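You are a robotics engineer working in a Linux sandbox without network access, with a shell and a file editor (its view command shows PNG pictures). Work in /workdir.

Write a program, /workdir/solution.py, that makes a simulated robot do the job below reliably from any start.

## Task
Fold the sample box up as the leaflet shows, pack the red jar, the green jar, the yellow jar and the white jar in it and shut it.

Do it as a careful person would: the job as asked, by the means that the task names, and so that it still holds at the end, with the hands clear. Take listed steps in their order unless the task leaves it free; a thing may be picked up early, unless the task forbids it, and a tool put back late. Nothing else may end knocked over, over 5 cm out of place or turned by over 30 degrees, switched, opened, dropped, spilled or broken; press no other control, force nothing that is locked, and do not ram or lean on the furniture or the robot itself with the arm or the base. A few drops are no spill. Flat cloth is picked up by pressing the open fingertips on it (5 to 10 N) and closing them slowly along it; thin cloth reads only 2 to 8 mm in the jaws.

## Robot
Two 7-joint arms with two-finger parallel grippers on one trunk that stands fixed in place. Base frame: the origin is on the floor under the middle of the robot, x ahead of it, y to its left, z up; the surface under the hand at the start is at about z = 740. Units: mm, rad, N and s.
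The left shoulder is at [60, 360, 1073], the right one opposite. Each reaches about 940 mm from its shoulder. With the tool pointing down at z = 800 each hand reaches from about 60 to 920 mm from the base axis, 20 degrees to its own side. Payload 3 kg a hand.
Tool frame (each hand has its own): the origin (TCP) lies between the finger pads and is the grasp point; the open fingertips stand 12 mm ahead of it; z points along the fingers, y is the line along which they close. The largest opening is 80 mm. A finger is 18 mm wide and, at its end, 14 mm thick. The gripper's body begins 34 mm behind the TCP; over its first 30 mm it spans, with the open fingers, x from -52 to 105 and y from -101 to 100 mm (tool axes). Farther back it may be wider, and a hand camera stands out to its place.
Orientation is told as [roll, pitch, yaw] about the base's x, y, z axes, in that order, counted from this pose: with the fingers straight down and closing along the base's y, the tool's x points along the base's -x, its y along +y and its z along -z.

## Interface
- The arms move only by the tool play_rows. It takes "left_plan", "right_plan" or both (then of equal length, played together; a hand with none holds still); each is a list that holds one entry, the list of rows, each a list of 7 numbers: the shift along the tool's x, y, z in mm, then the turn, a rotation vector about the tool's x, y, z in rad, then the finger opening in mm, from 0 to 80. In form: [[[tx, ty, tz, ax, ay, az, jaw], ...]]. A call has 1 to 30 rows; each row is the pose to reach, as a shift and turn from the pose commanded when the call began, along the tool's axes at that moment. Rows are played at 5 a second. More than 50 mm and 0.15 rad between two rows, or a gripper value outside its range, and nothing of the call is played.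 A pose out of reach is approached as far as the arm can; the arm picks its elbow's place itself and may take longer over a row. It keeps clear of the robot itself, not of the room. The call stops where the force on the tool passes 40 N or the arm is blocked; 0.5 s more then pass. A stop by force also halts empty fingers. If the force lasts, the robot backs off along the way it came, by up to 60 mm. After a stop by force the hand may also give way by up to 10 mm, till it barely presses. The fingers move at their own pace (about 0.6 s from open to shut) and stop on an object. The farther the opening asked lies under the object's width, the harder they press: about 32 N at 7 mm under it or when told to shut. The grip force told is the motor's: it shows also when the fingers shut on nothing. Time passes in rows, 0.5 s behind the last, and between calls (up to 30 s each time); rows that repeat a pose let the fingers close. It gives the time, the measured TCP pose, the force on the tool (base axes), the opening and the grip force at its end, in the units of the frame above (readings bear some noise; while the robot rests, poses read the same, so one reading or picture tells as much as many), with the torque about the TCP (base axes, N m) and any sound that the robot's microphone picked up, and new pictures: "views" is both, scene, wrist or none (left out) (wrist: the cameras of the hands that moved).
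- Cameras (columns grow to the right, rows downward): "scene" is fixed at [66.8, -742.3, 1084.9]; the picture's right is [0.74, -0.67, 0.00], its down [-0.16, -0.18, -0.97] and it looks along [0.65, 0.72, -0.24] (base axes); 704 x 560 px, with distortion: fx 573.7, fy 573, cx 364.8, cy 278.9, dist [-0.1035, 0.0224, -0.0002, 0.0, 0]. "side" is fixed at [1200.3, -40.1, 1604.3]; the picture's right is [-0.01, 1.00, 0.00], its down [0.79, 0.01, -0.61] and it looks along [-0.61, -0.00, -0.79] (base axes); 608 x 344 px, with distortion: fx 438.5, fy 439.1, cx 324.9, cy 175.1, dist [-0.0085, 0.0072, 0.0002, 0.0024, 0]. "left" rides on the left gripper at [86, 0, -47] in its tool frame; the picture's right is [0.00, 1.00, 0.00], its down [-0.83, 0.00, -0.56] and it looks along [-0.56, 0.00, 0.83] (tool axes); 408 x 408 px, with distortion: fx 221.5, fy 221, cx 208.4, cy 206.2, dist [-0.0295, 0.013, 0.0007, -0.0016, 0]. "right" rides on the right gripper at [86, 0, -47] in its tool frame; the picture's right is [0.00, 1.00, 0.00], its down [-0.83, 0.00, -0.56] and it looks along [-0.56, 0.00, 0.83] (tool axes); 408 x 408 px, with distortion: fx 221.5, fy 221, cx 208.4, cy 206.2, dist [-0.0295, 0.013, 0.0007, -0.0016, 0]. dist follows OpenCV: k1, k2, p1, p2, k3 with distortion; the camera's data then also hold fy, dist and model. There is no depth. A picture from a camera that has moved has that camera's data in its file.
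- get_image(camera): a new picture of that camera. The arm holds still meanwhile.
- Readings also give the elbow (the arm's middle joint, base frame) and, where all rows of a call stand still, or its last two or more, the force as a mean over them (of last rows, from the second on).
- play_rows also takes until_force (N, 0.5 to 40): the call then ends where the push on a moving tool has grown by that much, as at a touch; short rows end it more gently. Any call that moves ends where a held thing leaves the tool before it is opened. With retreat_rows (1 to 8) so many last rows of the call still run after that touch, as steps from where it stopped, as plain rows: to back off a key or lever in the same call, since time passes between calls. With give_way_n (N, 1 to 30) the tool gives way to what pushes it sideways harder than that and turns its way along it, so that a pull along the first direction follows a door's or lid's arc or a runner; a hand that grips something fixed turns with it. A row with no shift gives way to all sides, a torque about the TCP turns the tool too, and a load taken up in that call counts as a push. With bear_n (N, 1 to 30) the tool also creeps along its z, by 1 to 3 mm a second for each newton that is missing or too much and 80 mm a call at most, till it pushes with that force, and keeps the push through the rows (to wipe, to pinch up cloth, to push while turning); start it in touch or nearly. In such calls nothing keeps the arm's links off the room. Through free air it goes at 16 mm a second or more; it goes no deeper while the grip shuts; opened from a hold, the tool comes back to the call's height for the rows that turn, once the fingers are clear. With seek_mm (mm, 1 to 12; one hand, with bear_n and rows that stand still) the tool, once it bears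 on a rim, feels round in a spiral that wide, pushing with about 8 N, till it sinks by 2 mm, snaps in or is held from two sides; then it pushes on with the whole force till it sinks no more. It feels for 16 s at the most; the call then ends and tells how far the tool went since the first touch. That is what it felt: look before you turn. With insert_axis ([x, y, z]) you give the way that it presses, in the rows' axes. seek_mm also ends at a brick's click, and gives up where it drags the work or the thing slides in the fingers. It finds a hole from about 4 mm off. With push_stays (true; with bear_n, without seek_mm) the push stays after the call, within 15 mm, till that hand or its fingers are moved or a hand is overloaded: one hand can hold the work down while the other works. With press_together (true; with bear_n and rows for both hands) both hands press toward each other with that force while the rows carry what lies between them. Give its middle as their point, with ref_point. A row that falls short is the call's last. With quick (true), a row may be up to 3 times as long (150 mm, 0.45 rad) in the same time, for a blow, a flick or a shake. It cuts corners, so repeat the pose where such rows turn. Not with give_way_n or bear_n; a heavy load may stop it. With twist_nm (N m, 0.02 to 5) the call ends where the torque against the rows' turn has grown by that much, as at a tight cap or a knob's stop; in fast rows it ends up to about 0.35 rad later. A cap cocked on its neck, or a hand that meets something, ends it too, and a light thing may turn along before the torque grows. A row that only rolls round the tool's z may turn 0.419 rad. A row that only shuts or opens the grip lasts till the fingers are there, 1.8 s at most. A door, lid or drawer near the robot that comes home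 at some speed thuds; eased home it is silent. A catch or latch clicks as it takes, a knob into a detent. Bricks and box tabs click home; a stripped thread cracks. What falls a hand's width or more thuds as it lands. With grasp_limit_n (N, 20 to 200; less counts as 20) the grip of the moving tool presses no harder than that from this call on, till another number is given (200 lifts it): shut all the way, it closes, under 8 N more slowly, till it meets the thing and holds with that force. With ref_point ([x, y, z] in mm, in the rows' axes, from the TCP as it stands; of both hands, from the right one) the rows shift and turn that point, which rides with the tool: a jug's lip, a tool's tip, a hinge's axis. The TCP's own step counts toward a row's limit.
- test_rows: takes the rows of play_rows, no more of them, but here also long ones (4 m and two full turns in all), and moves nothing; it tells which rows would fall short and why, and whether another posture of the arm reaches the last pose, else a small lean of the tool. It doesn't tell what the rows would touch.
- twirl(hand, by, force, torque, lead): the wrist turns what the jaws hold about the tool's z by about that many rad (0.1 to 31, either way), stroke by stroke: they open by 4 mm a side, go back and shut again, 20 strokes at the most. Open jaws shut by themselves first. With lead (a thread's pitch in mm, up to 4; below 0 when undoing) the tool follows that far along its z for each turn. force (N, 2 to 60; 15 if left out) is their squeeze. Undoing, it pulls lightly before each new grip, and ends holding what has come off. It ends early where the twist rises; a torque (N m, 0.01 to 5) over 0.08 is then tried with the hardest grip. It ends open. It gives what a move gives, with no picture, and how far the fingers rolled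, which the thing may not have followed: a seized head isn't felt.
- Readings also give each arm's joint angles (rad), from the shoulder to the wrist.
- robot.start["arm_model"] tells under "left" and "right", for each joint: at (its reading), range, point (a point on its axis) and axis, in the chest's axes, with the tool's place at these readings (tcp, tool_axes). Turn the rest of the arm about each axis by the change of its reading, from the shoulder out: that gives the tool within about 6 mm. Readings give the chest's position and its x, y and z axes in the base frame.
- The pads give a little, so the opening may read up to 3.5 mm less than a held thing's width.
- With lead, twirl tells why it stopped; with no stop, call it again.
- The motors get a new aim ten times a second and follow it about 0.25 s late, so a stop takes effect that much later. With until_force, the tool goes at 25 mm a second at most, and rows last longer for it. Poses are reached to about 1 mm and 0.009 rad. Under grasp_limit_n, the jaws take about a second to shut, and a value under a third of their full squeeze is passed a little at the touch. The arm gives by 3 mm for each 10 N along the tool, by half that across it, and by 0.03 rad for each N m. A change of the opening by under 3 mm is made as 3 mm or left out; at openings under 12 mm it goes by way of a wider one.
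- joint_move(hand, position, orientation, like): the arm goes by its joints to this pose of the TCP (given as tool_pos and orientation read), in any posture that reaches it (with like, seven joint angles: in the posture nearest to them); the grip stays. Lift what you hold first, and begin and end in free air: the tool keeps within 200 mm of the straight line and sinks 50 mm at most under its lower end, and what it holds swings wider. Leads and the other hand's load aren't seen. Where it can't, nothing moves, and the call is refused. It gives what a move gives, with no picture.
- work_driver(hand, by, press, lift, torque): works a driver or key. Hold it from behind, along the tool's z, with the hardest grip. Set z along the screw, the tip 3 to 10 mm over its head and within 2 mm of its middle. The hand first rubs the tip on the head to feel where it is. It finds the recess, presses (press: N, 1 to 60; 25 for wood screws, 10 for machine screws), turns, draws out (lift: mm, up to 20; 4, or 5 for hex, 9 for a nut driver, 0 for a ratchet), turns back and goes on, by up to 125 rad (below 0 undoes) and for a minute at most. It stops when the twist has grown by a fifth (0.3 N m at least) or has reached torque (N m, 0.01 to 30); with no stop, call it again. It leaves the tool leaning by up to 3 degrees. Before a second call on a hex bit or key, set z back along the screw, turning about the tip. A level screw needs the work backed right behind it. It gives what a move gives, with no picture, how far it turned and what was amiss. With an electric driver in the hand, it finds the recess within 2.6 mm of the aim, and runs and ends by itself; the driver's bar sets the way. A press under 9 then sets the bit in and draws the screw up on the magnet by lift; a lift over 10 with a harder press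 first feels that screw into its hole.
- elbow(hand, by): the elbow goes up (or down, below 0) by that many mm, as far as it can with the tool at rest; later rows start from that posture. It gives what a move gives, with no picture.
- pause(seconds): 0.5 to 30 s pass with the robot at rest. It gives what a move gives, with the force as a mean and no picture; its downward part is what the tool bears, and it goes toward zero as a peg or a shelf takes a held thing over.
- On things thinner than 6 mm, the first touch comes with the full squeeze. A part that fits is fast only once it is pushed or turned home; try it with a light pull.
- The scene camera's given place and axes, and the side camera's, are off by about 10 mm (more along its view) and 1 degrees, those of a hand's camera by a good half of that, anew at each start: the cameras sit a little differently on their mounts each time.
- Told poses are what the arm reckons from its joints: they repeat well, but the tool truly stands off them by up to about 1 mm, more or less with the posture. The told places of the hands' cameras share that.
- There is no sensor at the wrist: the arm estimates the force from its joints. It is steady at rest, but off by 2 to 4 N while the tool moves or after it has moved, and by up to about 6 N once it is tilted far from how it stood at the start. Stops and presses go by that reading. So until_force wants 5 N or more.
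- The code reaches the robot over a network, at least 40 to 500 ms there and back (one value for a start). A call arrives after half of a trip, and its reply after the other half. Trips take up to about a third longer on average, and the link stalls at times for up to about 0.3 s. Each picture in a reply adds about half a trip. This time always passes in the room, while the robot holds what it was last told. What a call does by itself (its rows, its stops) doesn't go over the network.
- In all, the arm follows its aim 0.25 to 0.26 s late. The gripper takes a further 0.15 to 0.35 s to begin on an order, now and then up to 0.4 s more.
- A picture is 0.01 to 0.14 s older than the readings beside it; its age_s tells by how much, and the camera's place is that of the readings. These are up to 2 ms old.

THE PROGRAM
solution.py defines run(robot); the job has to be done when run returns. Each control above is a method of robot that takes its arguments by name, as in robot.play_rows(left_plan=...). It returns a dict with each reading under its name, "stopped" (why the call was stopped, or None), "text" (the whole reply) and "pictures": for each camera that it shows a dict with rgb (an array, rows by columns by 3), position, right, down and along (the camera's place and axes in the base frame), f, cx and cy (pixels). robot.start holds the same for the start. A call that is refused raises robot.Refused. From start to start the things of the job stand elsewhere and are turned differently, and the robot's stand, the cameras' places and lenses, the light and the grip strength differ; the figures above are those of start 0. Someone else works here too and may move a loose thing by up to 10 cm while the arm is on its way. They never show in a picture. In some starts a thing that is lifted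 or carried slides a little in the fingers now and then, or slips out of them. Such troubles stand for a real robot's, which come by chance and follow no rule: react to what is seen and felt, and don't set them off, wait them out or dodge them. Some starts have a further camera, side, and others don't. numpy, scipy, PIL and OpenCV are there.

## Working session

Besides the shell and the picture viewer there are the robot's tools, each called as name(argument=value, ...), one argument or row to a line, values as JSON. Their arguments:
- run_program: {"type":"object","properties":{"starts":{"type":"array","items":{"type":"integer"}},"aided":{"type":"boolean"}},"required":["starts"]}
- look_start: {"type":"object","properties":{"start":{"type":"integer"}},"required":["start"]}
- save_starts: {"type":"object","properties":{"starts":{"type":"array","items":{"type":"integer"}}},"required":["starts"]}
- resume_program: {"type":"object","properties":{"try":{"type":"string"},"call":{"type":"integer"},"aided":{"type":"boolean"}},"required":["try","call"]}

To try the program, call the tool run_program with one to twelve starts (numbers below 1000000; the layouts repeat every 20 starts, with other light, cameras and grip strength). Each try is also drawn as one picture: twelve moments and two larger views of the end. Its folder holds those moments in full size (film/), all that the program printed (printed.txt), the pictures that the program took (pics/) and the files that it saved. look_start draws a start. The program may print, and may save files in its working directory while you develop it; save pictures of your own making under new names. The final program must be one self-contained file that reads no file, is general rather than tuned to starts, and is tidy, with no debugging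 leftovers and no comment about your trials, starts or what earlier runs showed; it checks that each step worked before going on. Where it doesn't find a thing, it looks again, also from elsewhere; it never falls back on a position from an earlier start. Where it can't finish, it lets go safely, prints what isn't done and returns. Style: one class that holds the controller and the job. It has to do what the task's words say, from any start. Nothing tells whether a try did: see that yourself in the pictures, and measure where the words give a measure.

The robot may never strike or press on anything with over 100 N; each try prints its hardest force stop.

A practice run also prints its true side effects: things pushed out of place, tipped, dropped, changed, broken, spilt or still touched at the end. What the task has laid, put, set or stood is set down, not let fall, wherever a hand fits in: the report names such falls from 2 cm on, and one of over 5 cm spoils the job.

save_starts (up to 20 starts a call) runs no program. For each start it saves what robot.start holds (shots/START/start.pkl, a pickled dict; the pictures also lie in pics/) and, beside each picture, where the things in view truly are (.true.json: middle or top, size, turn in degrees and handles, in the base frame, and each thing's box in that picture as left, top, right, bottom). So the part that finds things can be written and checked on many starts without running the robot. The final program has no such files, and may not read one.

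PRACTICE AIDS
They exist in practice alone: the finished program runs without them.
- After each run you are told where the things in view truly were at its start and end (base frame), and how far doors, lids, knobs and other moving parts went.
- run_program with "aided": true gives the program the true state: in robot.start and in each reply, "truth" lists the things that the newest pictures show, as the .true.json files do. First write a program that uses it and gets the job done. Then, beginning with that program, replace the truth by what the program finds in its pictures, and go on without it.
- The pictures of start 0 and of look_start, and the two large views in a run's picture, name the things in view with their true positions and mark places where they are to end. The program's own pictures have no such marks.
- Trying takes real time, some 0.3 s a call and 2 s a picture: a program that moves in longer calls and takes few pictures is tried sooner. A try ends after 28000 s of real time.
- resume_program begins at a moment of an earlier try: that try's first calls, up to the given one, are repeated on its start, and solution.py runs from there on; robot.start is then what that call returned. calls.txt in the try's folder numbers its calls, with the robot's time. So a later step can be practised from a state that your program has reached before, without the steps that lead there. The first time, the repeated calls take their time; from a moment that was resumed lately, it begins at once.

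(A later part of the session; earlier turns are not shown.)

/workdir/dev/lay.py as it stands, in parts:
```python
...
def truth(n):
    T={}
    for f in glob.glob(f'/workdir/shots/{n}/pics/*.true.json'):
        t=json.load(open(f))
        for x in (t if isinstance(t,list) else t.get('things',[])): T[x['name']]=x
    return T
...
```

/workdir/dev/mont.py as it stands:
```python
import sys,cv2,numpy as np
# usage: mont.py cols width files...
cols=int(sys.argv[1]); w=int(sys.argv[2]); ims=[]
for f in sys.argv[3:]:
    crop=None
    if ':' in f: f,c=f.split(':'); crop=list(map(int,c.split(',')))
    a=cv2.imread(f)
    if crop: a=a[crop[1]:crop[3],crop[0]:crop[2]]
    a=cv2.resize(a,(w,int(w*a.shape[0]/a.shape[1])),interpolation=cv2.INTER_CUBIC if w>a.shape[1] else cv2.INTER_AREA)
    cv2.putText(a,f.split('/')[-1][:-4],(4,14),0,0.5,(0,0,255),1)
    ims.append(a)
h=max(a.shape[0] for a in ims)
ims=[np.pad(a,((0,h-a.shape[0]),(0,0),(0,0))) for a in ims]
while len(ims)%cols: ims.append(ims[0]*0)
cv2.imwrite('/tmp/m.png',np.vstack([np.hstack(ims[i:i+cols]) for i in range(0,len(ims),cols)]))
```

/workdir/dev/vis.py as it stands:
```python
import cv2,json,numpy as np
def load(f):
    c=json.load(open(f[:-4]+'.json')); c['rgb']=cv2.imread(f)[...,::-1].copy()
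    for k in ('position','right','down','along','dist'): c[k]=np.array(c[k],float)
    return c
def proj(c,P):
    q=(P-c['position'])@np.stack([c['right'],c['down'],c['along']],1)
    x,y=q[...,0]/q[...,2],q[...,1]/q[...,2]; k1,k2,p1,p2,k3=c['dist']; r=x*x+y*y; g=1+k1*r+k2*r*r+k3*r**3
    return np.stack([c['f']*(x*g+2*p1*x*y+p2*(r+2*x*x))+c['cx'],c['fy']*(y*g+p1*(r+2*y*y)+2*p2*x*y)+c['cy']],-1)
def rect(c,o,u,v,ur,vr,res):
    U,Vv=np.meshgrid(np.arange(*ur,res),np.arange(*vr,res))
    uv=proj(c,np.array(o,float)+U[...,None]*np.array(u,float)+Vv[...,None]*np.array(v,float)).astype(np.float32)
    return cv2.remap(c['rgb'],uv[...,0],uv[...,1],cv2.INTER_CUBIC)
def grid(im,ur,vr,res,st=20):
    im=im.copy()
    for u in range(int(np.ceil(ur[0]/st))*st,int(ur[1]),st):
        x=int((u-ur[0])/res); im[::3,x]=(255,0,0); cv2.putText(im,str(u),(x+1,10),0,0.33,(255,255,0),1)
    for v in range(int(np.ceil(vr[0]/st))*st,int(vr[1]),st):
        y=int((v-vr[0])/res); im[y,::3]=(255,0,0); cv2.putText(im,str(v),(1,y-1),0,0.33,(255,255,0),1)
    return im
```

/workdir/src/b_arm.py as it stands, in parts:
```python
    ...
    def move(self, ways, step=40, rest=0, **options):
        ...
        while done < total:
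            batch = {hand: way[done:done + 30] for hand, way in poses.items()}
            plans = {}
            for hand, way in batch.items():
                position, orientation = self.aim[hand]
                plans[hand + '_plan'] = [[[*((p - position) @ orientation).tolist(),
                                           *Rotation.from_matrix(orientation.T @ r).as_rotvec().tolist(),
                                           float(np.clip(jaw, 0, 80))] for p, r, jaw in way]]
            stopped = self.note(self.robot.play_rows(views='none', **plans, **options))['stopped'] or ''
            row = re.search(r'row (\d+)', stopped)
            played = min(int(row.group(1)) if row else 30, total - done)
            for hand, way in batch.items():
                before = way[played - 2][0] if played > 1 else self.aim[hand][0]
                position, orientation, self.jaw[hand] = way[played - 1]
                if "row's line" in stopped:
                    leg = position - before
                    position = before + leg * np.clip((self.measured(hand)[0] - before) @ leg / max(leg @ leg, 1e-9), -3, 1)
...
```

run_program(
  starts=[2,10,4],
  aided=true,
)

```text
start 2: the program ran to its end; ended at 929 s after 520 calls; force stops 3, the hardest at 40 N; side effects: none; picture: runs/041_start2/film.png
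truly, at the start (base frame, mm): sample box middle [470.0, -57.0, 741.0], turned 180.0 degrees; red jar middle [502.0, 350.0, 755.0], turned -162.0 degrees; sample box inside top [470.0, -58.0, 743.0], turned 180.0 degrees; green jar middle [417.0, 248.0, 755.0], turned 177.0 degrees; yellow jar middle [497.0, 210.0, 755.0], turned -104.0 degrees; white jar middle [342.0, 332.0, 755.0], turned 156.0 degrees; box leaflet middle [766.0, -203.0, 873.0], turned -100.0 degrees; sample box left side middle [583.0, -57.0, 741.0], turned to -0.0 degrees (shut 90.0, open 0.0); sample box left front ear middle [584.0, 45.0, 741.0], turned to -0.0 degrees (shut 90.0, open 0.0); sample box left back ear middle [582.0, -160.0, 741.0], turned to 0.0 degrees (shut 90.0, open 0.0); sample box front wall middle [471.0, 47.0, 741.0], turned to -0.0 degrees (shut 90.0, open 0.0); sample box back wall middle [469.0, -160.0, 741.0], turned to -0.0 degrees (shut 90.0, open 0.0); sample box wall top middle [471.0, 76.0, 741.0], turned to -0.0 degrees (shut 90.0, open 0.0); sample box inner wall middle [471.0, 106.0, 741.0], turned to -0.0 degrees (shut 90.0, open 0.0); sample box left lid wing middle [571.0, -262.0, 741.0], turned to 0.0 degrees (shut 90.0, open 0.0); sample box lid middle [469.0, -258.0, 741.0], turned to 0.0 degrees (shut 90.0, open 0.0)
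truly, at the end (base frame, mm): sample box middle [485.0, -64.0, 741.0], turned -180.0 degrees; red jar middle [517.0, -96.0, 758.0], turned -172.0 degrees; sample box inside top [485.0, -66.0, 743.0], turned -180.0 degrees; green jar middle [453.0, -95.0, 758.0], turned 167.0 degrees; yellow jar middle [517.0, -47.0, 758.0], turned -114.0 degrees; white jar middle [454.0, -46.0, 758.0], turned 146.0 degrees; sample box wall top middle [485.0, 9.0, 794.0], turned to 91.4 degrees (shut 90.0, open 0.0); sample box lid flap middle [485.0, 1.0, 776.0], turned to 88.6 degrees (shut 90.0, open 0.0); sample box front wall middle [485.0, 13.0, 768.0], turned to 89.5 degrees (shut 90.0, open 0.0); sample box inner wall middle [485.0, 6.0, 768.0], turned to 87.8 degrees (shut 90.0, open 0.0); sample box lid middle [485.0, -71.0, 796.0], turned to 90.9 degrees (shut 90.0, open 0.0); sample box right front ear middle [428.0, 9.0, 768.0], turned to 89.6 degrees (shut 90.0, open 0.0); sample box left front ear middle [543.0, 9.0, 768.0], turned to 89.6 degrees (shut 90.0, open 0.0); sample box right lid wing middle [404.0, -67.0, 776.0], turned to 92.0 degrees (shut 90.0, open 0.0); sample box left lid wing middle [566.0, -67.0, 776.0], turned to 92.6 degrees (shut 90.0, open 0.0); sample box right side middle [398.0, -64.0, 768.0], turned to 89.3 degrees (shut 90.0, open 0.0)
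truly, parts that move: sample box left side turns from 90 (shut) to 0 (open) degrees: -0 at the start, -0 to 134.6 on the way, 89.3 at the end; sample box left front ear turns from 90 (shut) to 0 (open) degrees: -0 at the start, -0.2 to 146.1 on the way, 89.6 at the end; sample box left back ear turns from 90 (shut) to 0 (open) degrees: 0 at the start, -0.4 to 144.9 on the way, 89.4 at the end; sample box front wall turns from 90 (shut) to 0 (open) degrees: -0 at the start, -1.2 to 91 on the way, 89.5 at the end; sample box back wall turns from 90 (shut) to 0 (open) degrees: -0 at the start, -0.6 to 90.5 on the way, 87.5 at the end; sample box wall top turns from 90 (shut) to 0 (open) degrees: -0 at the start, -0.5 to 97.1 on the way, 91.4 at the end; sample box inner wall turns from 90 (shut) to 0 (open) degrees: -0 at the start, -1.1 to 107.4 on the way, 87.8 at the end; sample box left lid wing turns from 90 (shut) to 0 (open) degrees: 0 at the start, 0 to 157.3 on the way, 92.6 at the end
lift the near side: a hand ran into something
stand the near side up: a hand ran into something
stand the near side up: a hand ran into something
The box is folded, packed and shut.

start 10: the program ran to its end; ended at 464 s after 256 calls; force stops 0; side effects: none; picture: runs/041_start10/film.png
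truly, at the start (base frame, mm): sample box middle [579.0, -130.0, 741.0], turned -167.0 degrees; red jar middle [633.0, 221.0, 755.0], turned -81.0 degrees; sample box inside top [579.0, -132.0, 743.0], turned -167.0 degrees; green jar middle [644.0, 160.0, 755.0], turned -97.0 degrees; yellow jar middle [662.0, 300.0, 755.0], turned -96.0 degrees; white jar middle [518.0, 234.0, 755.0], turned -180.0 degrees; sample box back wall middle [601.0, -231.0, 741.0], turned to -0.0 degrees (shut 90.0, open 0.0); sample box left side middle [689.0, -105.0, 741.0], turned to -0.0 degrees (shut 90.0, open 0.0); sample box left back ear middle [711.0, -206.0, 741.0], turned to 0.0 degrees (shut 90.0, open 0.0); sample box front wall middle [556.0, -29.0, 741.0], turned to -0.0 degrees (shut 90.0, open 0.0); sample box right side middle [468.0, -155.0, 741.0], turned to -0.0 degrees (shut 90.0, open 0.0); sample box right back ear middle [491.0, -255.0, 741.0], turned to 0.0 degrees (shut 90.0, open 0.0); sample box left front ear middle [667.0, -5.0, 741.0], turned to -0.0 degrees (shut 90.0, open 0.0); sample box wall top middle [550.0, 0.0, 741.0], turned to -0.0 degrees (shut 90.0, open 0.0); sample box lid middle [623.0, -326.0, 741.0], turned to 0.0 degrees (shut 90.0, open 0.0); sample box left lid wing middle [723.0, -307.0, 741.0], turned to 0.0 degrees (shut 90.0, open 0.0)
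truly, at the end (base frame, mm): sample box middle [561.0, -136.0, 742.0], turned -179.0 degrees; red jar middle [633.0, 221.0, 755.0], turned -81.0 degrees; sample box inside top [561.0, -138.0, 743.0], turned -179.0 degrees; green jar middle [644.0, 160.0, 755.0], turned -97.0 degrees; yellow jar middle [662.0, 300.0, 755.0], turned -96.0 degrees; white jar middle [518.0, 234.0, 755.0], turned -180.0 degrees; sample box inner wall middle [560.0, -53.0, 798.0], turned to 60.0 degrees (shut 90.0, open 0.0); sample box wall top middle [560.0, -27.0, 787.0], turned to 50.2 degrees (shut 90.0, open 0.0); sample box front wall middle [560.0, -43.0, 762.0], turned to 51.7 degrees (shut 90.0, open 0.0); sample box left front ear middle [622.0, -60.0, 772.0], turned to 85.1 degrees (shut 90.0, open 0.0); sample box right front ear middle [498.0, -61.0, 772.0], turned to 85.6 degrees (shut 90.0, open 0.0); sample box lid middle [562.0, -337.0, 741.0], turned to 0.2 degrees (shut 90.0, open 0.0); sample box lid flap middle [563.0, -431.0, 742.0], turned to 0.0 degrees (shut 90.0, open 0.0); sample box left lid wing middle [665.0, -339.0, 742.0], turned to 0.2 degrees (shut 90.0, open 0.0); sample box right lid wing middle [460.0, -341.0, 742.0], turned to 0.2 degrees (shut 90.0, open 0.0); sample box left side middle [651.0, -135.0, 768.0], turned to 81.1 degrees (shut 90.0, open 0.0)
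truly, parts that move: sample box back wall turns from 90 (shut) to 0 (open) degrees: -0 at the start, -0.8 to 0.2 on the way, -0.3 at the end; sample box left side turns from 90 (shut) to 0 (open) degrees: -0 at the start, -0 to 132.3 on the way, 81.1 at the end; sample box left back ear turns from 90 (shut) to 0 (open) degrees: 0 at the start, 0 to 149.1 on the way, 86.9 at the end; sample box front wall turns from 90 (shut) to 0 (open) degrees: -0 at the start, -0 to 90.9 on the way, 51.7 at the end; sample box right side turns from 90 (shut) to 0 (open) degrees: -0 at the start, -0 to 132.1 on the way, 80.9 at the end; sample box right back ear turns from 90 (shut) to 0 (open) degrees: 0 at the start, 0 to 150.5 on the way, 88.2 at the end; sample box left front ear turns from 90 (shut) to 0 (open) degrees: -0 at the start, -0.1 to 146.1 on the way, 85.1 at the end; sample box wall top turns from 90 (shut) to 0 (open) degrees: -0 at the start, -0.4 to 93.8 on the way, 50.2 at the end
roll the front wall over the ears: the box does not look as it should
roll the front wall over the ears: the box does not look as it should
Not done: roll the front wall over the ears; lock the tabs; fold the far wing; fold the near wing; fold the flap; pack the red jar; pack the green jar; pack the yellow jar; pack the white jar; shut the lid

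start 4: the program ran to its end; ended at 110 s after 79 calls; force stops 4, the hardest at 40 N; side effects: none; picture: runs/041_start4/film.png
truly, at the start (base frame, mm): sample box middle [493.0, -123.0, 741.0], turned -171.0 degrees; red jar middle [601.0, 144.0, 755.0], turned 68.0 degrees; sample box inside top [493.0, -124.0, 743.0], turned -171.0 degrees; green jar middle [733.0, 152.0, 755.0], turned -144.0 degrees; yellow jar middle [458.0, 145.0, 755.0], turned -33.0 degrees; white jar middle [527.0, 349.0, 755.0], turned -173.0 degrees; sample box back wall middle [509.0, -225.0, 741.0], turned to -0.0 degrees (shut 90.0, open 0.0); sample box left side middle [605.0, -105.0, 741.0], turned to -0.0 degrees (shut 90.0, open 0.0); sample box right side middle [381.0, -140.0, 741.0], turned to 0.0 degrees (shut 90.0, open 0.0); sample box left back ear middle [620.0, -207.0, 741.0], turned to 0.0 degrees (shut 90.0, open 0.0); sample box front wall middle [477.0, -21.0, 741.0], turned to -0.0 degrees (shut 90.0, open 0.0); sample box right back ear middle [397.0, -241.0, 741.0], turned to 0.0 degrees (shut 90.0, open 0.0); sample box wall top middle [473.0, 9.0, 741.0], turned to -0.0 degrees (shut 90.0, open 0.0); sample box lid middle [524.0, -322.0, 741.0], turned to 0.0 degrees (shut 90.0, open 0.0); sample box left front ear middle [589.0, -4.0, 741.0], turned to -0.0 degrees (shut 90.0, open 0.0); sample box right front ear middle [366.0, -39.0, 741.0], turned to -0.0 degrees (shut 90.0, open 0.0)
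truly, at the end (base frame, mm): sample box middle [520.0, -126.0, 741.0], turned -179.0 degrees; red jar middle [601.0, 144.0, 755.0], turned 68.0 degrees; sample box inside top [521.0, -128.0, 743.0], turned -179.0 degrees; green jar middle [733.0, 152.0, 755.0], turned -144.0 degrees; yellow jar middle [458.0, 145.0, 755.0], turned -33.0 degrees; white jar middle [527.0, 349.0, 755.0], turned -173.0 degrees; sample box wall top middle [517.0, 7.0, 742.0], turned to -0.1 degrees (shut 90.0, open 0.0); sample box front wall middle [518.0, -23.0, 742.0], turned to 0.0 degrees (shut 90.0, open 0.0); sample box inner wall middle [517.0, 36.0, 742.0], turned to 0.1 degrees (shut 90.0, open 0.0); sample box lid middle [525.0, -327.0, 741.0], turned to -0.0 degrees (shut 90.0, open 0.0); sample box lid flap middle [528.0, -421.0, 742.0], turned to 0.0 degrees (shut 90.0, open 0.0); sample box right lid wing middle [423.0, -333.0, 742.0], turned to 0.1 degrees (shut 90.0, open 0.0); sample box left lid wing middle [628.0, -328.0, 742.0], turned to 0.1 degrees (shut 90.0, open 0.0); sample box right front ear middle [405.0, -26.0, 742.0], turned to 0.0 degrees (shut 90.0, open 0.0); sample box left front ear middle [631.0, -21.0, 742.0], turned to 0.0 degrees (shut 90.0, open 0.0); sample box back wall middle [523.0, -229.0, 741.0], turned to -0.0 degrees (shut 90.0, open 0.0)
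truly, parts that move: sample box back wall turns from 90 (shut) to 0 (open) degrees: -0 at the start, -0 to -0 on the way, -0 at the end; sample box left side turns from 90 (shut) to 0 (open) degrees: -0 at the start, -0 to -0 on the way, 0 at the end; sample box right side turns from 90 (shut) to 0 (open) degrees: 0 at the start, 0 to 0 on the way, 0 at the end; sample box left back ear turns from 90 (shut) to 0 (open) degrees: 0 at the start, 0 to 0 on the way, 0 at the end; sample box front wall turns from 90 (shut) to 0 (open) degrees: -0 at the start, -0 to -0 on the way, 0 at the end; sample box right back ear turns from 90 (shut) to 0 (open) degrees: 0 at the start, 0 to 0 on the way, 0 at the end; sample box wall top turns from 90 (shut) to 0 (open) degrees: -0 at the start, -0.2 to -0 on the way, -0.1 at the end; sample box lid turns from 90 (shut) to 0 (open) degrees: 0 at the start, 0 to 0 on the way, -0 at the end
lift the near side: a hand ran into something
lift the near side: a hand ran into something
lift the near side: a hand ran into something
lift the near side: a hand ran into something
Not done: lift the near side; lift the far side; stand the far side up; stand the near side up; fold the back ears in; fold the front ears in; roll the front wall over the ears; lock the tabs; fold the far wing; fold the near wing; fold the flap; pack the red jar; pack the green jar; pack the yellow jar; pack the white jar; shut the lid
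```

```bash
cd /workdir && dev/G 041 | cut -c1-190
```

```text
## 041_start10
[0 0s] == find the blank 
[13 16s] survey q0.93 (580,-128,192) err(-1.8,-1.3)y-0.6
[13 16s]   mount (-1.9,4.2,-4.2,0.5,0.2,-0.8) (3.4,-2.1,-9.8,0.5,-0.4,0.4) edge 449.59999999999997 depth (828,936,936,936,804,804,816,820,828,840)
[13 16s]   jars r(0,1) g(1,0) y(-0,0) w(1,0)
[13 16s] == lift the near side 
[13 16s]   slide (565,-128,180)
[24 30s] look q0.91 (566,-129,182) err(-1.4,-1.9)y0.2
[51 79s]   SHORT left (-4,0,-13) perch 542
[54 82s] look q0.91 (570,-129,183) err(-1.7,-1.8)y0.1 ns=32/32
[54 82s] == lift the far side 
[54 82s]   slide (553,-129,180)
[65 94s] look q0.95 (555,-130,180) err(-2.1,-1.1)y0.2
[91 145s]   SHORT left (-0,1,-12) perch 542
[94 147s] look q0.92 (555,-131,180) err(-1.5,-1.5)y-0.4 fs=27/25
[94 147s] == stand the far side up 
[108 177s]   SHORT left (-0,1,-10) perch 542
[111 180s] look q0.92 (554,-132,179) err(-2.3,-1.5)y-0.7 fs=77/78
[111 180s] == stand the near side up 
[125 210s]   SHORT left (0,-0,-10) perch 542
[129 215s] look q0.92 (557,-132,180) err(-1.9,-1.9)y-0.1 ns=79/78
[129 215s] == fold the back ears in 
[148 264s]   SHORT left (0,1,-10) perch 542
[151 268s] look q0.92 (559,-133,180) err(-1.4,-1.1)y-0.6 fs=73/73 ns=73/74 fbe=85/87 nbe=87/88
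[151 268s] == fold the front ears in 
[170 318s]   SHORT right (-0,-0,-8) perch 542
[174 323s] look q0.89 (560,-133,180) err(-1.0,-0.9)y0.3 fs=74/74 ns=75/75 ffe=85/86 nfe=85/85
[174 323s] == roll the front wall over the ears 
[197 372s]   SHORT left (2,-2,11) roll_front 823
[232 427s] look q0.54 (566,-133,179) err(-5.1,-3.3)y-1.8 fs=89/81 fro=90/52 inn=90/60
[232 427s]   TROUBLE the box does not look as it should
[254 460s] look q0.58 (566,-133,179) err(-5.2,-3.5)y-1.8 fs=89/81 fro=90/52 inn=90/60
[254 460s]   TROUBLE the box does not look as it should
[256 464s] end
## 041_start2
[0 0s] == find the blank 
[15 16s] survey q0.92 (470,-58,180) err(0.2,1.2)y-0.4
[15 16s]   mount (0.4,-3.8,-10.4,0.1,0.2,0.2) (2.1,0.5,12.7,-0.2,1.1,0.0) edge 300.0 depth (772,708,648,660,672,684,700,724,948,948)
[15 16s]   jars r(-0,-0) g(0,1) y(1,-3) w(2,0)
[15 16s] == lift the near side 
[26 31s]   stop find_edge<lift_edge stopped in row 6 (right hand): the force on the tool passed its limit at 40 N (the readings are from
[26 33s]   TROUBLE a hand ran into something
[33 42s] look q0.91 (470,-59,180) err(0.0,1.7)y-0.4 ns=-0/0
[33 42s] == lift the near side 1
[60 92s]   SHORT left (-3,1,-11) perch 542
[64 95s] look q0.93 (474,-60,180) err(0.1,1.6)y-0.6 ns=28/28
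[64 95s] == lift the far side 
[64 95s]   slide (425,-60,180)
[76 110s] look q0.89 (429,-60,180) err(0.2,1.7)y-0.5
[103 159s]   SHORT left (0,2,-10) perch 542
[107 162s] look q0.89 (428,-60,180) err(0.0,2.0)y-0.1 fs=30/30
[107 162s] == stand the far side up 
[121 191s]   SHORT left (0,2,-9) perch 542
[125 195s] look q0.88 (427,-60,179) err(0.2,1.3)y0.4 fs=78/79
[125 195s] == stand the near side up 
[125 195s]   slide (486,-60,180)
[131 200s]   stop slide<slide<make_room stopped in row 2 (left hand): the force on the tool passed its limit at 40 N (the readings are from 
[131 201s]   TROUBLE a hand ran into something
[138 209s] look q0.92 (434,-61,180) err(0.3,1.5)y-0.2 ns=29/28
[138 209s] == stand the near side up 1
[138 209s]   slide (486,-61,180)
[144 214s]   stop slide<slide<make_room stopped in row 4 (left hand): the force on the tool passed its limit at 40 N (the readings are from 
[144 216s]   TROUBLE a hand ran into something
[151 224s] look q0.87 (446,-61,180) err(-0.3,1.8)y0.4 ns=29/28
[151 224s] == stand the near side up 2
[151 224s]   slide (486,-61,180)
[163 237s] look q0.90 (487,-61,180) err(0.5,1.3)y0.2
[177 268s]   SHORT left (-0,1,-10) perch 542
[181 271s] look q0.89 (491,-61,181) err(0.1,1.3)y0.1 ns=83/83
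[181 271s] == fold the back ears in 
[200 318s]   SHORT left (-0,1,-9) perch 542
[204 323s] look q0.90 (492,-62,181) err(-0.1,1.5)y0.3 fs=75/76 ns=78/78 fbe=87/85 nbe=86/86
[204 323s] == fold the front ears in 
[204 323s]   slide (486,-62,180)
[215 335s] look q0.91 (486,-63,180) err(-0.1,1.5)y0.1
[234 383s]   SHORT right (-0,-1,-8) perch 542
[238 388s] look q0.88 (487,-62,180) err(-0.5,1.3)y-0.0 fs=75/76 ns=79/79 ffe=86/86 nfe=88/89
[238 388s] == roll the front wall over the ears 
[263 437s]   stop roll_front stopped in row 4 (left hand): the held thing left the tool; the commanded pose is now the measured o
[280 464s] look q0.83 (488,-68,179) err(-1.1,2.1)y0.0 fro=84/90 inn=79/102
[280 464s] == lock the tabs 
[284 468s]   heard click, click
[292 478s] look q0.83 (487,-68,179) err(-0.5,2.0)y0.1 inn=79/98
[292 478s] == fold the far wing 
[292 478s]   slide (406,-68,180)
[304 492s] look q0.81 (407,-67,182) err(-0.4,1.6)y-0.7 inn=79/94
[330 547s]   SHORT left (-0,0,-13) perch 542
[334 550s] look q0.78 (408,-67,182) err(-0.4,2.3)y-0.2 inn=79/94 fw=93/93
[334 550s] == fold the near wing 
[334 550s]   slide (482,-67,180)
[346 564s] look q0.82 (484,-66,179) err(-0.7,2.0)y0.2 inn=79/90
[371 618s]   SHORT left (-4,0,-14) perch 542
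[375 621s] look q0.77 (484,-66,180) err(-0.4,2.1)y-0.1 inn=79/90 nw=91/92
[375 621s] == fold the flap 
[402 678s]   SHORT left (-0,1,-14) perch 542
[406 682s] look q0.76 (485,-67,180) err(0.1,2.2)y-0.1 inn=79/90 fla=72/72
[406 682s] == pack the red jar 
[411 694s]   jars g(-0,4) y(-0,5) w(4,3) r(-0,2)
[411 694s]   set red (517,-93)
[423 720s] look q0.75 (485,-67,180) err(0.0,2.2)y-0.1 inn=79/90
[425 722s] == pack the green jar 
[430 735s]   jars y(-0,3) w(1,2) r(0,1) g(-0,1)
[430 735s]   set green (453,-93)
[442 761s] look q0.74 (485,-67,180) err(-0.1,2.3)y-0.1 inn=79/90
[444 764s] == pack the yellow jar 
[449 776s]   jars w(1,2) r(1,1) g(1,1) y(-1,3)
[449 776s]   set yellow (517,-45)
[461 800s] look q0.76 (485,-67,180) err(-0.0,2.2)y-0.1 inn=79/90
[463 802s] == pack the white jar 
[468 817s]   jars r(1,1) g(1,1) y(0,2) w(0,3)
[468 817s]   set white (453,-45)
[480 843s] look q0.77 (485,-67,180) err(0.1,2.2)y-0.1 inn=79/90
[482 845s] == shut the lid 
[520 929s] look q0.76 (485,-65,180) err(-0.0,1.2)y-0.1 inn=79/88 bac=88/88 lid=90/91
[520 929s] end
## 041_start4
[0 0s] == find the blank 
[13 17s] survey q0.96 (493,-123,188) err(0.3,-0.1)y-0.6
[13 17s]   mount (0.8,-4.4,-2.7,-0.2,-0.1,0.6) (-4.6,-4.8,-13.7,-0.4,-0.2,1.1) edge 348.0 depth (812,792,788,720,744,772,792,740,952,956)
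[13 17s]   jars r(-1,-1) g(0,-3) y(0,-4) w(0,-2)
[13 17s] == lift the near side 
[13 17s]   slide (520,-124,180)
[19 25s]   stop slide<slide<make_room stopped in row 3 (left hand): the force on the tool passed its limit at 40 N (the readings are from 
[19 27s]   TROUBLE a hand ran into something
[26 35s] look q0.98 (494,-123,188) err(0.2,0.3)y-0.8 ns=1/0
[26 35s] == lift the near side 1
[26 35s]   slide (520,-124,180)
[32 42s]   stop slide<slide<make_room stopped in row 7 (left hand): the force on the tool passed its limit at 40 N (the readings are from 
[32 44s]   TROUBLE a hand ran into something
[39 53s] look q0.96 (505,-125,185) err(0.7,0.8)y-0.8 ns=1/0
[39 53s] == lift the near side 2
[39 53s]   slide (520,-125,180)
[45 60s]   stop slide<slide<make_room stopped in row 4 (left hand): the force on the tool passed its limit at 40 N (the readings are from 
[45 61s]   TROUBLE a hand ran into something
[51 68s] look q0.97 (511,-125,184) err(-0.0,0.2)y-0.1 ns=1/0
[51 68s] == lift the near side 3
[51 68s]   slide (520,-125,180)
[62 82s] look q0.97 (519,-126,181) err(0.9,0.0)y-0.0
[73 98s]   stop find_edge<lift_edge stopped in row 6 (right hand): the force on the tool passed its limit at 40 N (the readings are from
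[73 100s]   TROUBLE a hand ran into something
[79 109s] look q0.96 (520,-127,181) err(-0.0,0.7)y-0.1 ns=1/0
[79 109s] end
```

View /workdir/runs/041_start2/film.png

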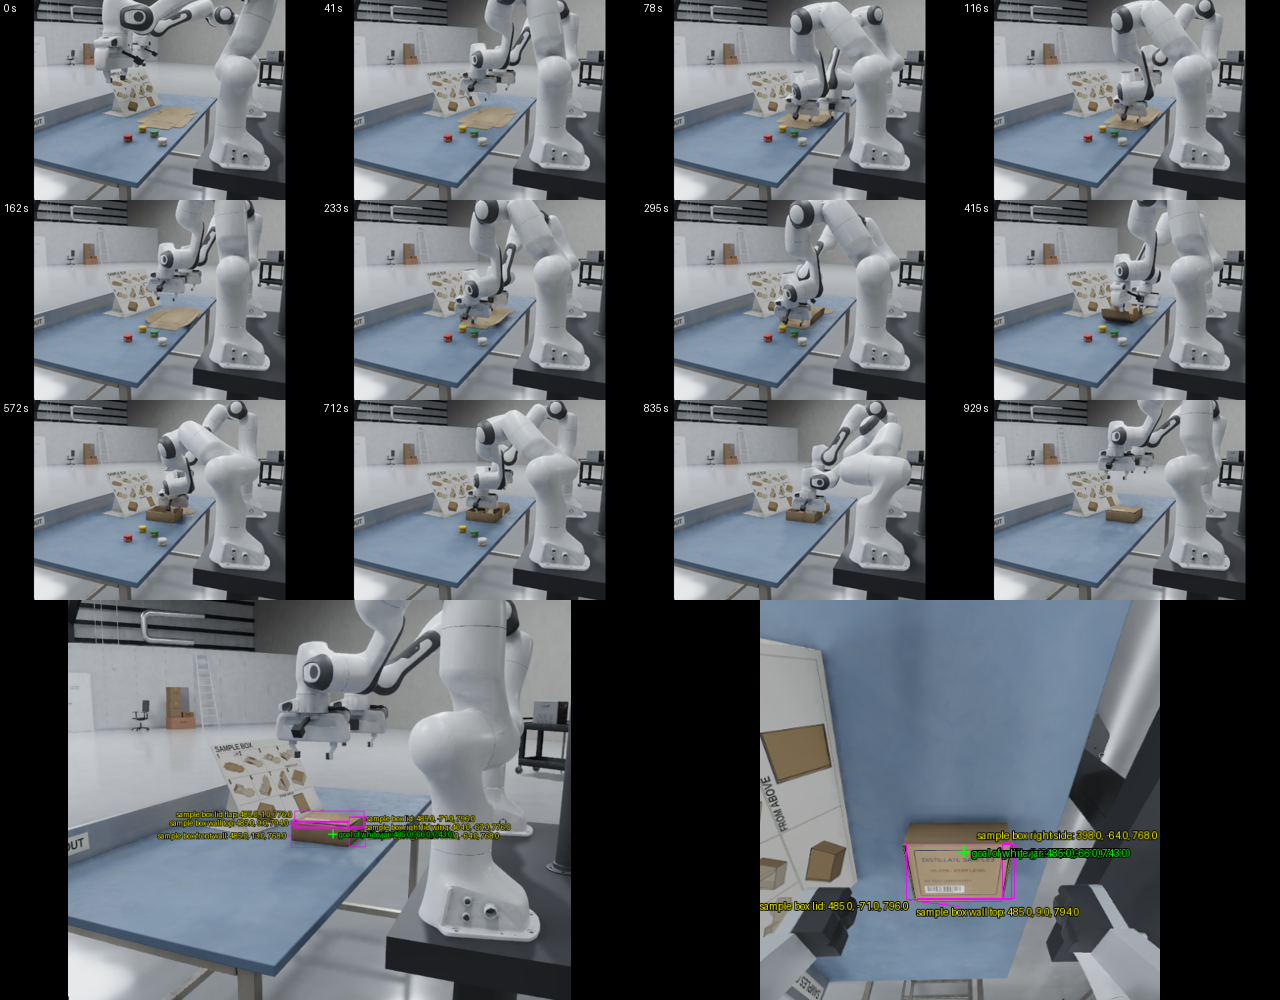

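```bash
cd /workdir && S='s/play_rows //; s/stopped in //; s/the force on the tool //'; sed -n '24,26p;126,131p;142,144p;152,158p' runs/041_start2/trace.txt | sed "$S" | cut -c1-170; echo; sed -n '14,19p;30,32p;43,45p;52,58p;70,73p' runs/041_start4/trace.txt | sed "$S" | cut -c1-170
```

```text
24 30.0 find_edge<lift_edge L(0.4,-53.9,17.0)F(7,-1,25)w80q0.4 R(161.4,48.8,43.8)F(0,0,0)w0q0.0  
25 31.2 find_edge<lift_edge L(0.3,-53.9,17.0)F(7,-2,25)w80q0.4 R(161.4,48.6,17.8)F(2,-1,1)w0q0.0  
26 32.9 find_edge<lift_edge L(0.2,-53.9,17.4)F(0,3,2)w80q0.5 R(161.2,49.2,14.2)F(2,-2,0)w0q0.0 row 6 (right hand): passed its limit at 40 N (the reading 
126 196.5 slide<slide<make_room L(0.9,-156.0,76.4)F(2,1,0)w0q0.7 R(1.0,151.4,75.4)F(1,1,0)w0q-0.0  
127 None get_image photos<check_unmoved<slide<slide<make_room   
128 None get_image photos<check_unmoved<slide<slide<make_room   
129 198.1 slide<slide<make_room L(-0.2,-156.6,21.9)F(2,2,-0)w0q0.4 R(0.7,151.1,21.4)F(2,-0,0)w0q0.1  
130 200.1 slide<slide<make_room L(0.3,-156.6,16.3)F(4,2,9)w0q0.4 R(0.7,151.0,15.6)F(6,1,11)w0q0.1  
131 201.1 slide<slide<make_room L(-3.8,-157.1,16.9)F(2,2,-0)w8q0.4 R(-2.9,151.5,16.3)F(1,-2,-0)w0q0.1 row 2 (left hand): passed its limit at 40 N (the readings 
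142 212.4 slide<slide<make_room L(0.3,-157.3,21.2)F(1,2,0)w0q0.5 R(0.3,151.6,21.4)F(3,-1,1)w0q0.0  
143 214.4 slide<slide<make_room L(0.3,-157.0,16.1)F(3,0,14)w0q0.5 R(0.3,151.2,15.5)F(5,1,14)w0q0.1  
144 215.7 slide<slide<make_room L(-10.6,-157.4,16.4)F(1,1,-1)w6q0.5 R(-10.8,152.1,16.3)F(2,-0,0)w0q0.0 row 4 (left hand): passed its limit at 40 N (the readings 
152 225.8 slide<slide<make_room L(0.8,-156.7,76.5)F(0,2,1)w0q0.5 R(0.8,151.4,75.6)F(1,-2,0)w0q-0.1  
153 None get_image photos<check_unmoved<slide<slide<make_room   
154 None get_image photos<check_unmoved<slide<slide<make_room   
155 227.3 slide<slide<make_room L(0.6,-157.4,21.9)F(1,2,0)w0q0.4 R(0.8,151.5,20.9)F(2,-3,0)w0q0.0  
156 229.3 slide<slide<make_room L(0.5,-157.6,16.5)F(4,1,10)w0q0.3 R(0.5,151.8,15.7)F(6,1,12)w0q0.0  
157 232.1 slide<slide<make_room L(-42.9,-157.5,16.4)F(6,0,11)w0q0.4 R(-40.4,152.5,15.9)F(8,-1,17)w0q-0.0  
158 233.3 slide<slide<make_room L(-43.3,-157.1,27.4)F(1,3,-2)w0q0.4 R(-41.6,152.4,26.5)F(2,-1,-0)w0q-0.0  

14 21.0 slide<slide<make_room L(-0.0,-157.8,76.6)F(-1,2,1)w0q0.5 R(0.7,151.7,75.3)F(1,2,-0)w0q0.0  
15 None get_image photos<check_unmoved<slide<slide<make_room   
16 None get_image photos<check_unmoved<slide<slide<make_room   
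17 23.3 slide<slide<make_room L(0.1,-157.7,21.9)F(-1,1,-1)w0q0.3 R(0.9,151.9,20.8)F(1,0,1)w0q0.0  
18 25.4 slide<slide<make_room L(-0.5,-157.9,16.1)F(2,-2,9)w0q0.3 R(0.4,152.0,15.6)F(5,2,10)w0q0.0  
19 26.6 slide<slide<make_room L(-3.7,-157.4,16.7)F(0,-0,-1)w10q0.3 R(-0.1,152.3,15.8)F(0,2,2)w0q0.0 row 3 (left hand): passed its limit at 40 N (the readings 
30 39.4 slide<slide<make_room L(0.3,-157.3,22.1)F(-1,2,1)w0q0.4 R(-0.1,151.8,21.0)F(2,0,-1)w0q0.0  
31 41.5 slide<slide<make_room L(0.1,-157.7,16.4)F(5,-1,13)w0q0.4 R(-0.6,151.9,15.4)F(5,1,9)w0q0.0  
32 43.6 slide<slide<make_room L(-29.0,-154.3,16.6)F(1,3,-1)w0q0.4 R(-3.8,154.7,15.7)F(1,1,1)w0q0.0 row 7 (left hand): passed its limit at 40 N (the readings 
43 57.6 slide<slide<make_room L(-0.2,-157.3,22.4)F(-1,1,0)w0q0.2 R(-0.8,151.3,21.2)F(2,1,1)w0q0.0  
44 59.8 slide<slide<make_room L(-0.4,-157.2,16.3)F(4,-1,11)w0q0.2 R(-0.2,151.5,15.4)F(5,-0,11)w0q0.0  
45 61.2 slide<slide<make_room L(-13.8,-155.2,16.7)F(1,1,1)w1q0.2 R(-1.8,152.9,15.9)F(1,1,-1)w0q0.0 row 4 (left hand): passed its limit at 40 N (the readings 
52 71.0 slide<slide<make_room L(0.6,-158.3,75.6)F(1,2,-0)w0q0.3 R(-0.4,151.7,75.2)F(0,1,1)w0q0.0  
53 None get_image photos<check_unmoved<slide<slide<make_room   
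54 None get_image photos<check_unmoved<slide<slide<make_room   
55 73.3 slide<slide<make_room L(-0.1,-158.0,21.7)F(0,4,0)w0q0.3 R(-0.3,151.3,21.4)F(1,1,1)w0q0.0  
56 75.4 slide<slide<make_room L(0.2,-158.3,16.4)F(4,-2,11)w0q0.3 R(-0.2,151.3,15.5)F(5,1,9)w0q0.0  
57 77.4 slide<slide<make_room L(-24.1,-156.2,16.2)F(6,1,12)w0q0.3 R(-0.6,152.6,15.5)F(-1,1,8)w0q0.0  
58 78.7 slide<slide<make_room L(-25.4,-156.9,27.5)F(0,1,0)w0q0.3 R(1.4,152.3,27.3)F(-1,1,-1)w0q0.0  
70 94.9 crease<start_side L(-0.2,-54.2,17.0)F(5,-3,25)w80q0.4 R(149.5,56.4,95.6)F(0,1,-1)w0q0.1  
71 96.1 find_edge<lift_edge L(-0.3,-54.2,17.0)F(6,-3,27)w80q0.4 R(161.4,48.2,43.8)F(1,2,1)w0q0.2  
72 98.3 find_edge<lift_edge L(-0.4,-54.1,17.0)F(5,-4,26)w80q0.4 R(162.1,47.9,17.1)F(1,1,1)w0q0.7  
73 100.2 find_edge<lift_edge L(-0.4,-54.2,17.5)F(-2,1,1)w80q0.4 R(161.8,48.2,13.8)F(2,1,0)w0q0.7 row 6 (right hand): passed its limit at 40 N (the reading 
```

```bash
cd /workdir && S='s/play_rows //; s/stopped in //; s/the force on the tool //; s/roll_front//'; sed -n '184,212p' runs/041_start10/trace.txt | sed "$S" | cut -c1-130; echo; sed -n '247,276p' runs/041_start2/trace.txt | sed "$S" | cut -c1-130; python3 dev/mont.py 4 408 $(ls runs/041_start10/pics/21[0-9]_*.png | head -2) $(ls runs/041_start2/pics/2[78][0-9]_*.png | head -2); python3 - <<'E'
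import sys; sys.path.insert(0,'dev')
from lay import truth
print([round(truth(n)['sample box']['centre'][2],1) for n in range(20)])
E
```

```text
184 340.0 find_edge<lift_edge L(48.3,-211.9,12.8)F(-0,-1,2)w0q0.1 R(87.3,46.9,42.3)F(1,2,0)w3q0.7  
185 343.4 touch<find_edge L(47.4,-200.3,12.8)F(-0,-2,1)w0q0.1 R(87.2,48.6,42.5)F(1,3,-0)w3q0.7 row 14 (left hand): changed by as m
186 344.4 lift_edge< L(48.3,-199.3,12.6)F(-1,-5,2)w0q0.1 R(87.3,49.7,42.4)F(1,4,2)w3q0.7  
187 350.7 lift_edge< L(47.5,-152.3,99.0)F(-1,-6,4)w0q0.2 R(87.4,50.3,42.2)F(2,5,-2)w3q0.7  
188 351.9 lift_edge< L(47.9,-172.8,102.3)F(0,1,-2)w0q0.2 R(87.2,48.7,42.2)F(3,0,-0)w3q0.7  
189 353.0  L(48.7,-214.8,96.4)F(0,-0,-0)w0q0.2 R(87.4,47.0,42.2)F(2,0,1)w3q0.7  
190 353.8  L(48.8,-213.5,81.6)F(1,-1,1)w0q0.2 R(87.5,46.8,42.3)F(2,1,1)w3q0.7  
191 355.5  L(48.4,-211.6,25.6)F(0,-1,1)w0q0.1 R(87.5,46.9,42.3)F(2,1,1)w3q0.7  
192 359.3  L(47.9,-150.1,101.5)F(1,-4,3)w56q0.2 R(87.5,47.2,42.1)F(2,2,-2)w3q0.7  
193 365.6  L(-1.1,-60.2,75.2)F(1,-4,4)w56q0.2 R(86.8,48.3,42.5)F(0,2,-0)w3q0.7  
194 367.2  L(-0.7,-59.0,67.6)F(2,-2,6)w53q0.2 R(86.7,47.3,41.9)F(-0,1,-2)w3q0.7  
195 368.6  L(-0.7,-59.0,63.0)F(3,-3,9)w53q0.2 R(86.5,47.4,41.7)F(-1,2,-3)w3q0.7  
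196 370.3  L(-1.1,-56.8,60.4)F(4,-4,14)w48q0.2 R(86.7,47.1,41.2)F(-2,2,-5)w3q0.7  
197 371.9  L(-1.8,-53.7,58.0)F(4,-5,20)w44q0.2 R(86.7,47.2,40.9)F(-1,1,-6)w3q0.7  
198 373.4  L(-0.8,-56.1,43.6)F(0,-1,3)w40q0.2 R(87.7,46.5,42.0)F(2,2,-2)w3q0.7  
199 374.8  L(-0.8,-57.8,37.4)F(1,-1,4)w36q0.2 R(87.7,46.8,42.0)F(2,1,-1)w3q0.7  
200 376.2  L(-0.9,-59.4,33.3)F(1,-2,6)w33q0.2 R(87.7,46.9,42.1)F(0,1,1)w3q0.7  
201 377.7  L(-1.2,-62.5,29.5)F(1,-2,5)w27q0.2 R(87.8,47.0,42.1)F(2,3,-1)w3q0.7  
202 379.3  L(-0.7,-65.4,29.1)F(0,-1,3)w23q0.2 R(87.9,46.7,42.0)F(2,1,-1)w3q0.7  
203 380.7  L(-0.6,-67.0,29.3)F(0,-1,4)w22q0.2 R(87.8,46.6,41.8)F(3,1,-2)w3q0.7  
204 382.1  L(-0.5,-68.4,30.0)F(1,-0,4)w18q0.2 R(87.7,46.5,41.9)F(3,1,-1)w3q0.7  
205 384.1  L(-1.0,-70.4,30.7)F(1,-2,5)w12q0.2 R(87.7,46.7,42.0)F(2,1,-1)w3q0.7  
206 385.9  L(-0.8,-71.8,30.6)F(-1,-2,5)w9q0.2 R(87.8,47.0,42.2)F(3,3,-2)w3q0.7  
207 389.6 pause wait<<a L(-0.7,-71.8,30.6)F(-1,-2,6)w9q0.2 R(87.8,47.0,42.2)F(3,3,-2)w3q0.7  
208 391.8 grip< L(-0.6,-71.8,31.0)F(1,0,2)w40q0.2 R(87.6,46.4,42.2)F(2,-1,-0)w3q0.7  
209 393.1  L(-0.3,-72.8,118.3)F(0,-1,1)w40q0.2 R(87.5,46.7,42.4)F(3,1,0)w3q0.7  
210 395.1 grip< L(-0.4,-72.3,118.5)F(0,-1,1)w40q0.2 R(87.6,46.7,42.4)F(3,1,0)w36q0.7  
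211 396.4  L(-0.0,-71.6,118.9)F(-0,-0,1)w40q0.2 R(89.1,91.6,120.2)F(1,1,0)w36q0.7  
212 397.4 rise<perch<look L(-0.0,-71.8,151.3)F(1,-1,0)w40q0.2 R(89.7,91.3,150.0)F(1,1,-1)w36q0.7  

247 403.4 find_edge<lift_edge L(47.8,-213.1,12.5)F(1,1,0)w0q0.2 R(87.3,45.2,42.5)F(3,-1,1)w2q-0.2 row 7 (left hand): changed by as
248 404.3 find_edge<lift_edge L(47.9,-213.0,13.0)F(-0,-0,0)w0q0.2 R(87.3,45.2,42.4)F(3,-1,1)w2q-0.2  
249 407.6 touch<find_edge L(47.4,-202.1,12.9)F(-1,1,-1)w0q0.2 R(87.3,47.8,43.1)F(3,-0,0)w2q-0.2 row 13 (left hand): changed by as 
250 408.5 lift_edge< L(47.9,-201.5,12.9)F(-1,-1,-0)w0q0.2 R(87.3,48.3,43.2)F(3,1,0)w2q-0.2  
251 414.8 lift_edge< L(47.4,-153.7,98.5)F(1,-3,2)w0q0.4 R(87.4,49.1,43.2)F(3,2,-0)w2q-0.2  
252 416.0 lift_edge< L(48.0,-174.9,101.9)F(2,3,-1)w0q0.4 R(87.4,47.6,42.8)F(2,-1,1)w2q-0.2  
253 416.7  L(46.5,-214.9,97.3)F(-0,3,0)w0q0.4 R(87.3,45.7,42.7)F(3,-1,1)w2q-0.2  
254 417.5  L(47.3,-215.6,82.0)F(2,1,-0)w0q0.3 R(87.3,45.2,42.8)F(3,-1,1)w2q-0.2  
255 419.1  L(48.4,-212.5,25.9)F(1,3,1)w0q0.2 R(87.3,45.2,42.8)F(3,-1,1)w2q-0.2  
256 422.9  L(47.7,-151.5,102.1)F(2,-2,2)w55q0.4 R(87.0,46.0,43.1)F(3,0,0)w2q-0.2  
257 429.0  L(-0.7,-61.2,73.9)F(2,-1,4)w55q0.3 R(87.0,46.5,43.0)F(2,3,-1)w3q-0.2  
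258 430.8  L(-0.5,-61.1,66.1)F(3,1,4)w52q0.3 R(86.9,45.4,42.9)F(1,0,-2)w2q-0.2  
259 432.7  L(-0.5,-61.1,61.1)F(1,-0,5)w55q0.3 R(86.9,45.6,42.8)F(1,1,-2)w2q-0.2  
260 434.2  L(-0.6,-57.9,55.5)F(1,0,4)w50q0.3 R(87.0,45.3,42.8)F(0,-1,-2)w2q-0.2  
261 435.8  L(-0.3,-56.7,49.4)F(1,-0,4)w44q0.3 R(87.0,45.3,42.7)F(0,-2,-2)w2q-0.2  
262 437.2  L(-0.7,-57.7,43.4)F(1,-0,5)w40q0.3 R(87.2,45.5,42.7)F(0,-0,-1)w2q-0.2  
263 438.9  L(-1.0,-60.4,39.2)F(2,2,0)w37q0.3 R(87.4,46.0,42.7)F(1,-2,0)w2q-0.2 row 4 (left hand): the held thing left the tool; th
264 440.4  L(-1.0,-62.6,32.2)F(1,4,4)w32q0.3 R(87.7,46.5,42.7)F(3,-2,1)w2q-0.2  
265 441.8  L(-1.2,-65.0,28.4)F(1,5,4)w28q0.3 R(87.8,46.4,42.7)F(3,-3,-0)w2q-0.2  
266 443.2  L(-0.5,-67.0,28.3)F(-1,4,2)w24q0.3 R(87.8,46.3,42.7)F(3,-4,0)w2q-0.2  
267 444.6  L(-0.2,-68.3,28.8)F(1,5,2)w22q0.3 R(87.8,45.9,42.8)F(3,-4,0)w3q-0.2  
268 446.4  L(-0.4,-70.4,29.4)F(1,4,4)w19q0.3 R(87.7,45.6,42.7)F(1,-4,1)w3q-0.2  
269 448.3  L(-0.4,-72.5,30.3)F(2,2,4)w13q0.3 R(87.7,46.2,42.7)F(2,-4,1)w3q-0.2  
270 449.9  L(-0.9,-73.4,29.9)F(1,1,3)w9q0.3 R(87.7,46.7,42.5)F(3,-2,1)w2q-0.2  
271 453.4 pause wait<<a L(-0.9,-73.5,29.9)F(1,1,3)w9q0.3 R(87.7,46.7,42.5)F(3,-2,1)w2q-0.2  
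272 455.2 grip< L(-0.6,-74.0,28.7)F(1,0,-1)w40q0.3 R(87.6,46.9,42.6)F(2,-2,-0)w2q-0.2  
273 456.4  L(-0.1,-74.1,118.2)F(-1,1,-1)w40q0.4 R(87.5,46.9,42.6)F(1,-2,-2)w2q-0.2  
274 458.2 grip< L(-0.2,-73.8,118.1)F(-1,1,-0)w40q0.4 R(87.6,46.9,42.6)F(1,-2,-1)w36q-0.2  
275 459.3  L(-0.4,-74.0,118.0)F(-1,1,0)w40q0.4 R(88.9,91.9,120.8)F(1,-3,0)w36q-0.2  
276 460.3 rise<perch<look L(-0.3,-74.1,151.3)F(1,1,0)w40q0.4 R(88.1,91.5,150.0)F(2,-3,-0)w36q-0.2  
[741.0, 741.0, 741.0, 741.0, 741.0, 741.0, 741.0, 741.0, 741.0, 741.0, 741.0, 741.0, 741.0, 741.0, 741.0, 741.0, 741.0, 741.0, 741.0, 741.0]
```

View /tmp/m.png

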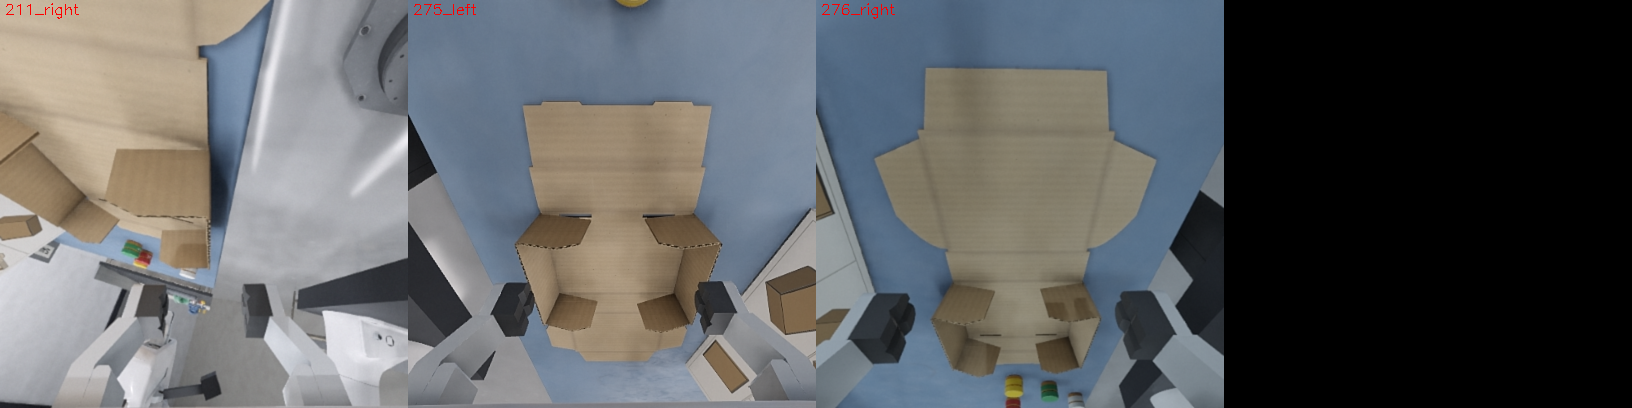

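```bash
cd /workdir && ls runs/041_start10/pics/*.png | awk -F/ '{print $NF}' | tail -22 | tr '\n' ' '; grep -n "get_image" runs/041_start10/trace.txt | tail -18 | cut -d' ' -f1 | tr '\n' ' '; ls runs/041_start10/film; grep -n "truly, parts" -m1 runs/041_start10/printed.txt | cut -c1-100; tail -3 runs/041_start10/calls.txt
```

```text
208_right.png 211_right.png 253_left.png 254_right.png 257_left.png 258_right.png 262_left.png 263_right.png 266_left.png 267_right.png 270_left.png 271_right.png 276_left.png 277_right.png 281_left.png 282_right.png 285_left.png 286_right.png 289_left.png 290_right.png 294_left.png 295_right.png 219:219 220:220 223:223 224:224 227:227 228:228 231:231 232:232 237:237 238:238 241:241 242:242 245:245 246:246 249:249 250:250 253:253 254:254 00_0s.png
01_27s.png
02_50s.png
03_75s.png
04_99s.png
05_125s.png
06_158s.png
07_206s.png
08_259s.png
09_313s.png
10_392s.png
11_464s.png
254 459.9 s get_image
255 462.5 s play_rows
256 464.3 s play_rows
```

```bash
cd /workdir && ls runs/041_start2/pics/*.png | awk -F/ '{print $NF}' | awk -F_ '$1>290 && $1<345' | tr '\n' ' '; python3 dev/mont.py 4 408 runs/041_start10/pics/25[34]_*.png $(ls runs/041_start2/pics/*.png | awk -F'[/_]' '$5>300' | sed -n '2,3p')
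```

```text
321_left.png 322_right.png 324_left.png 333_left.png 334_right.png 336_left.png 337_right.png 
```

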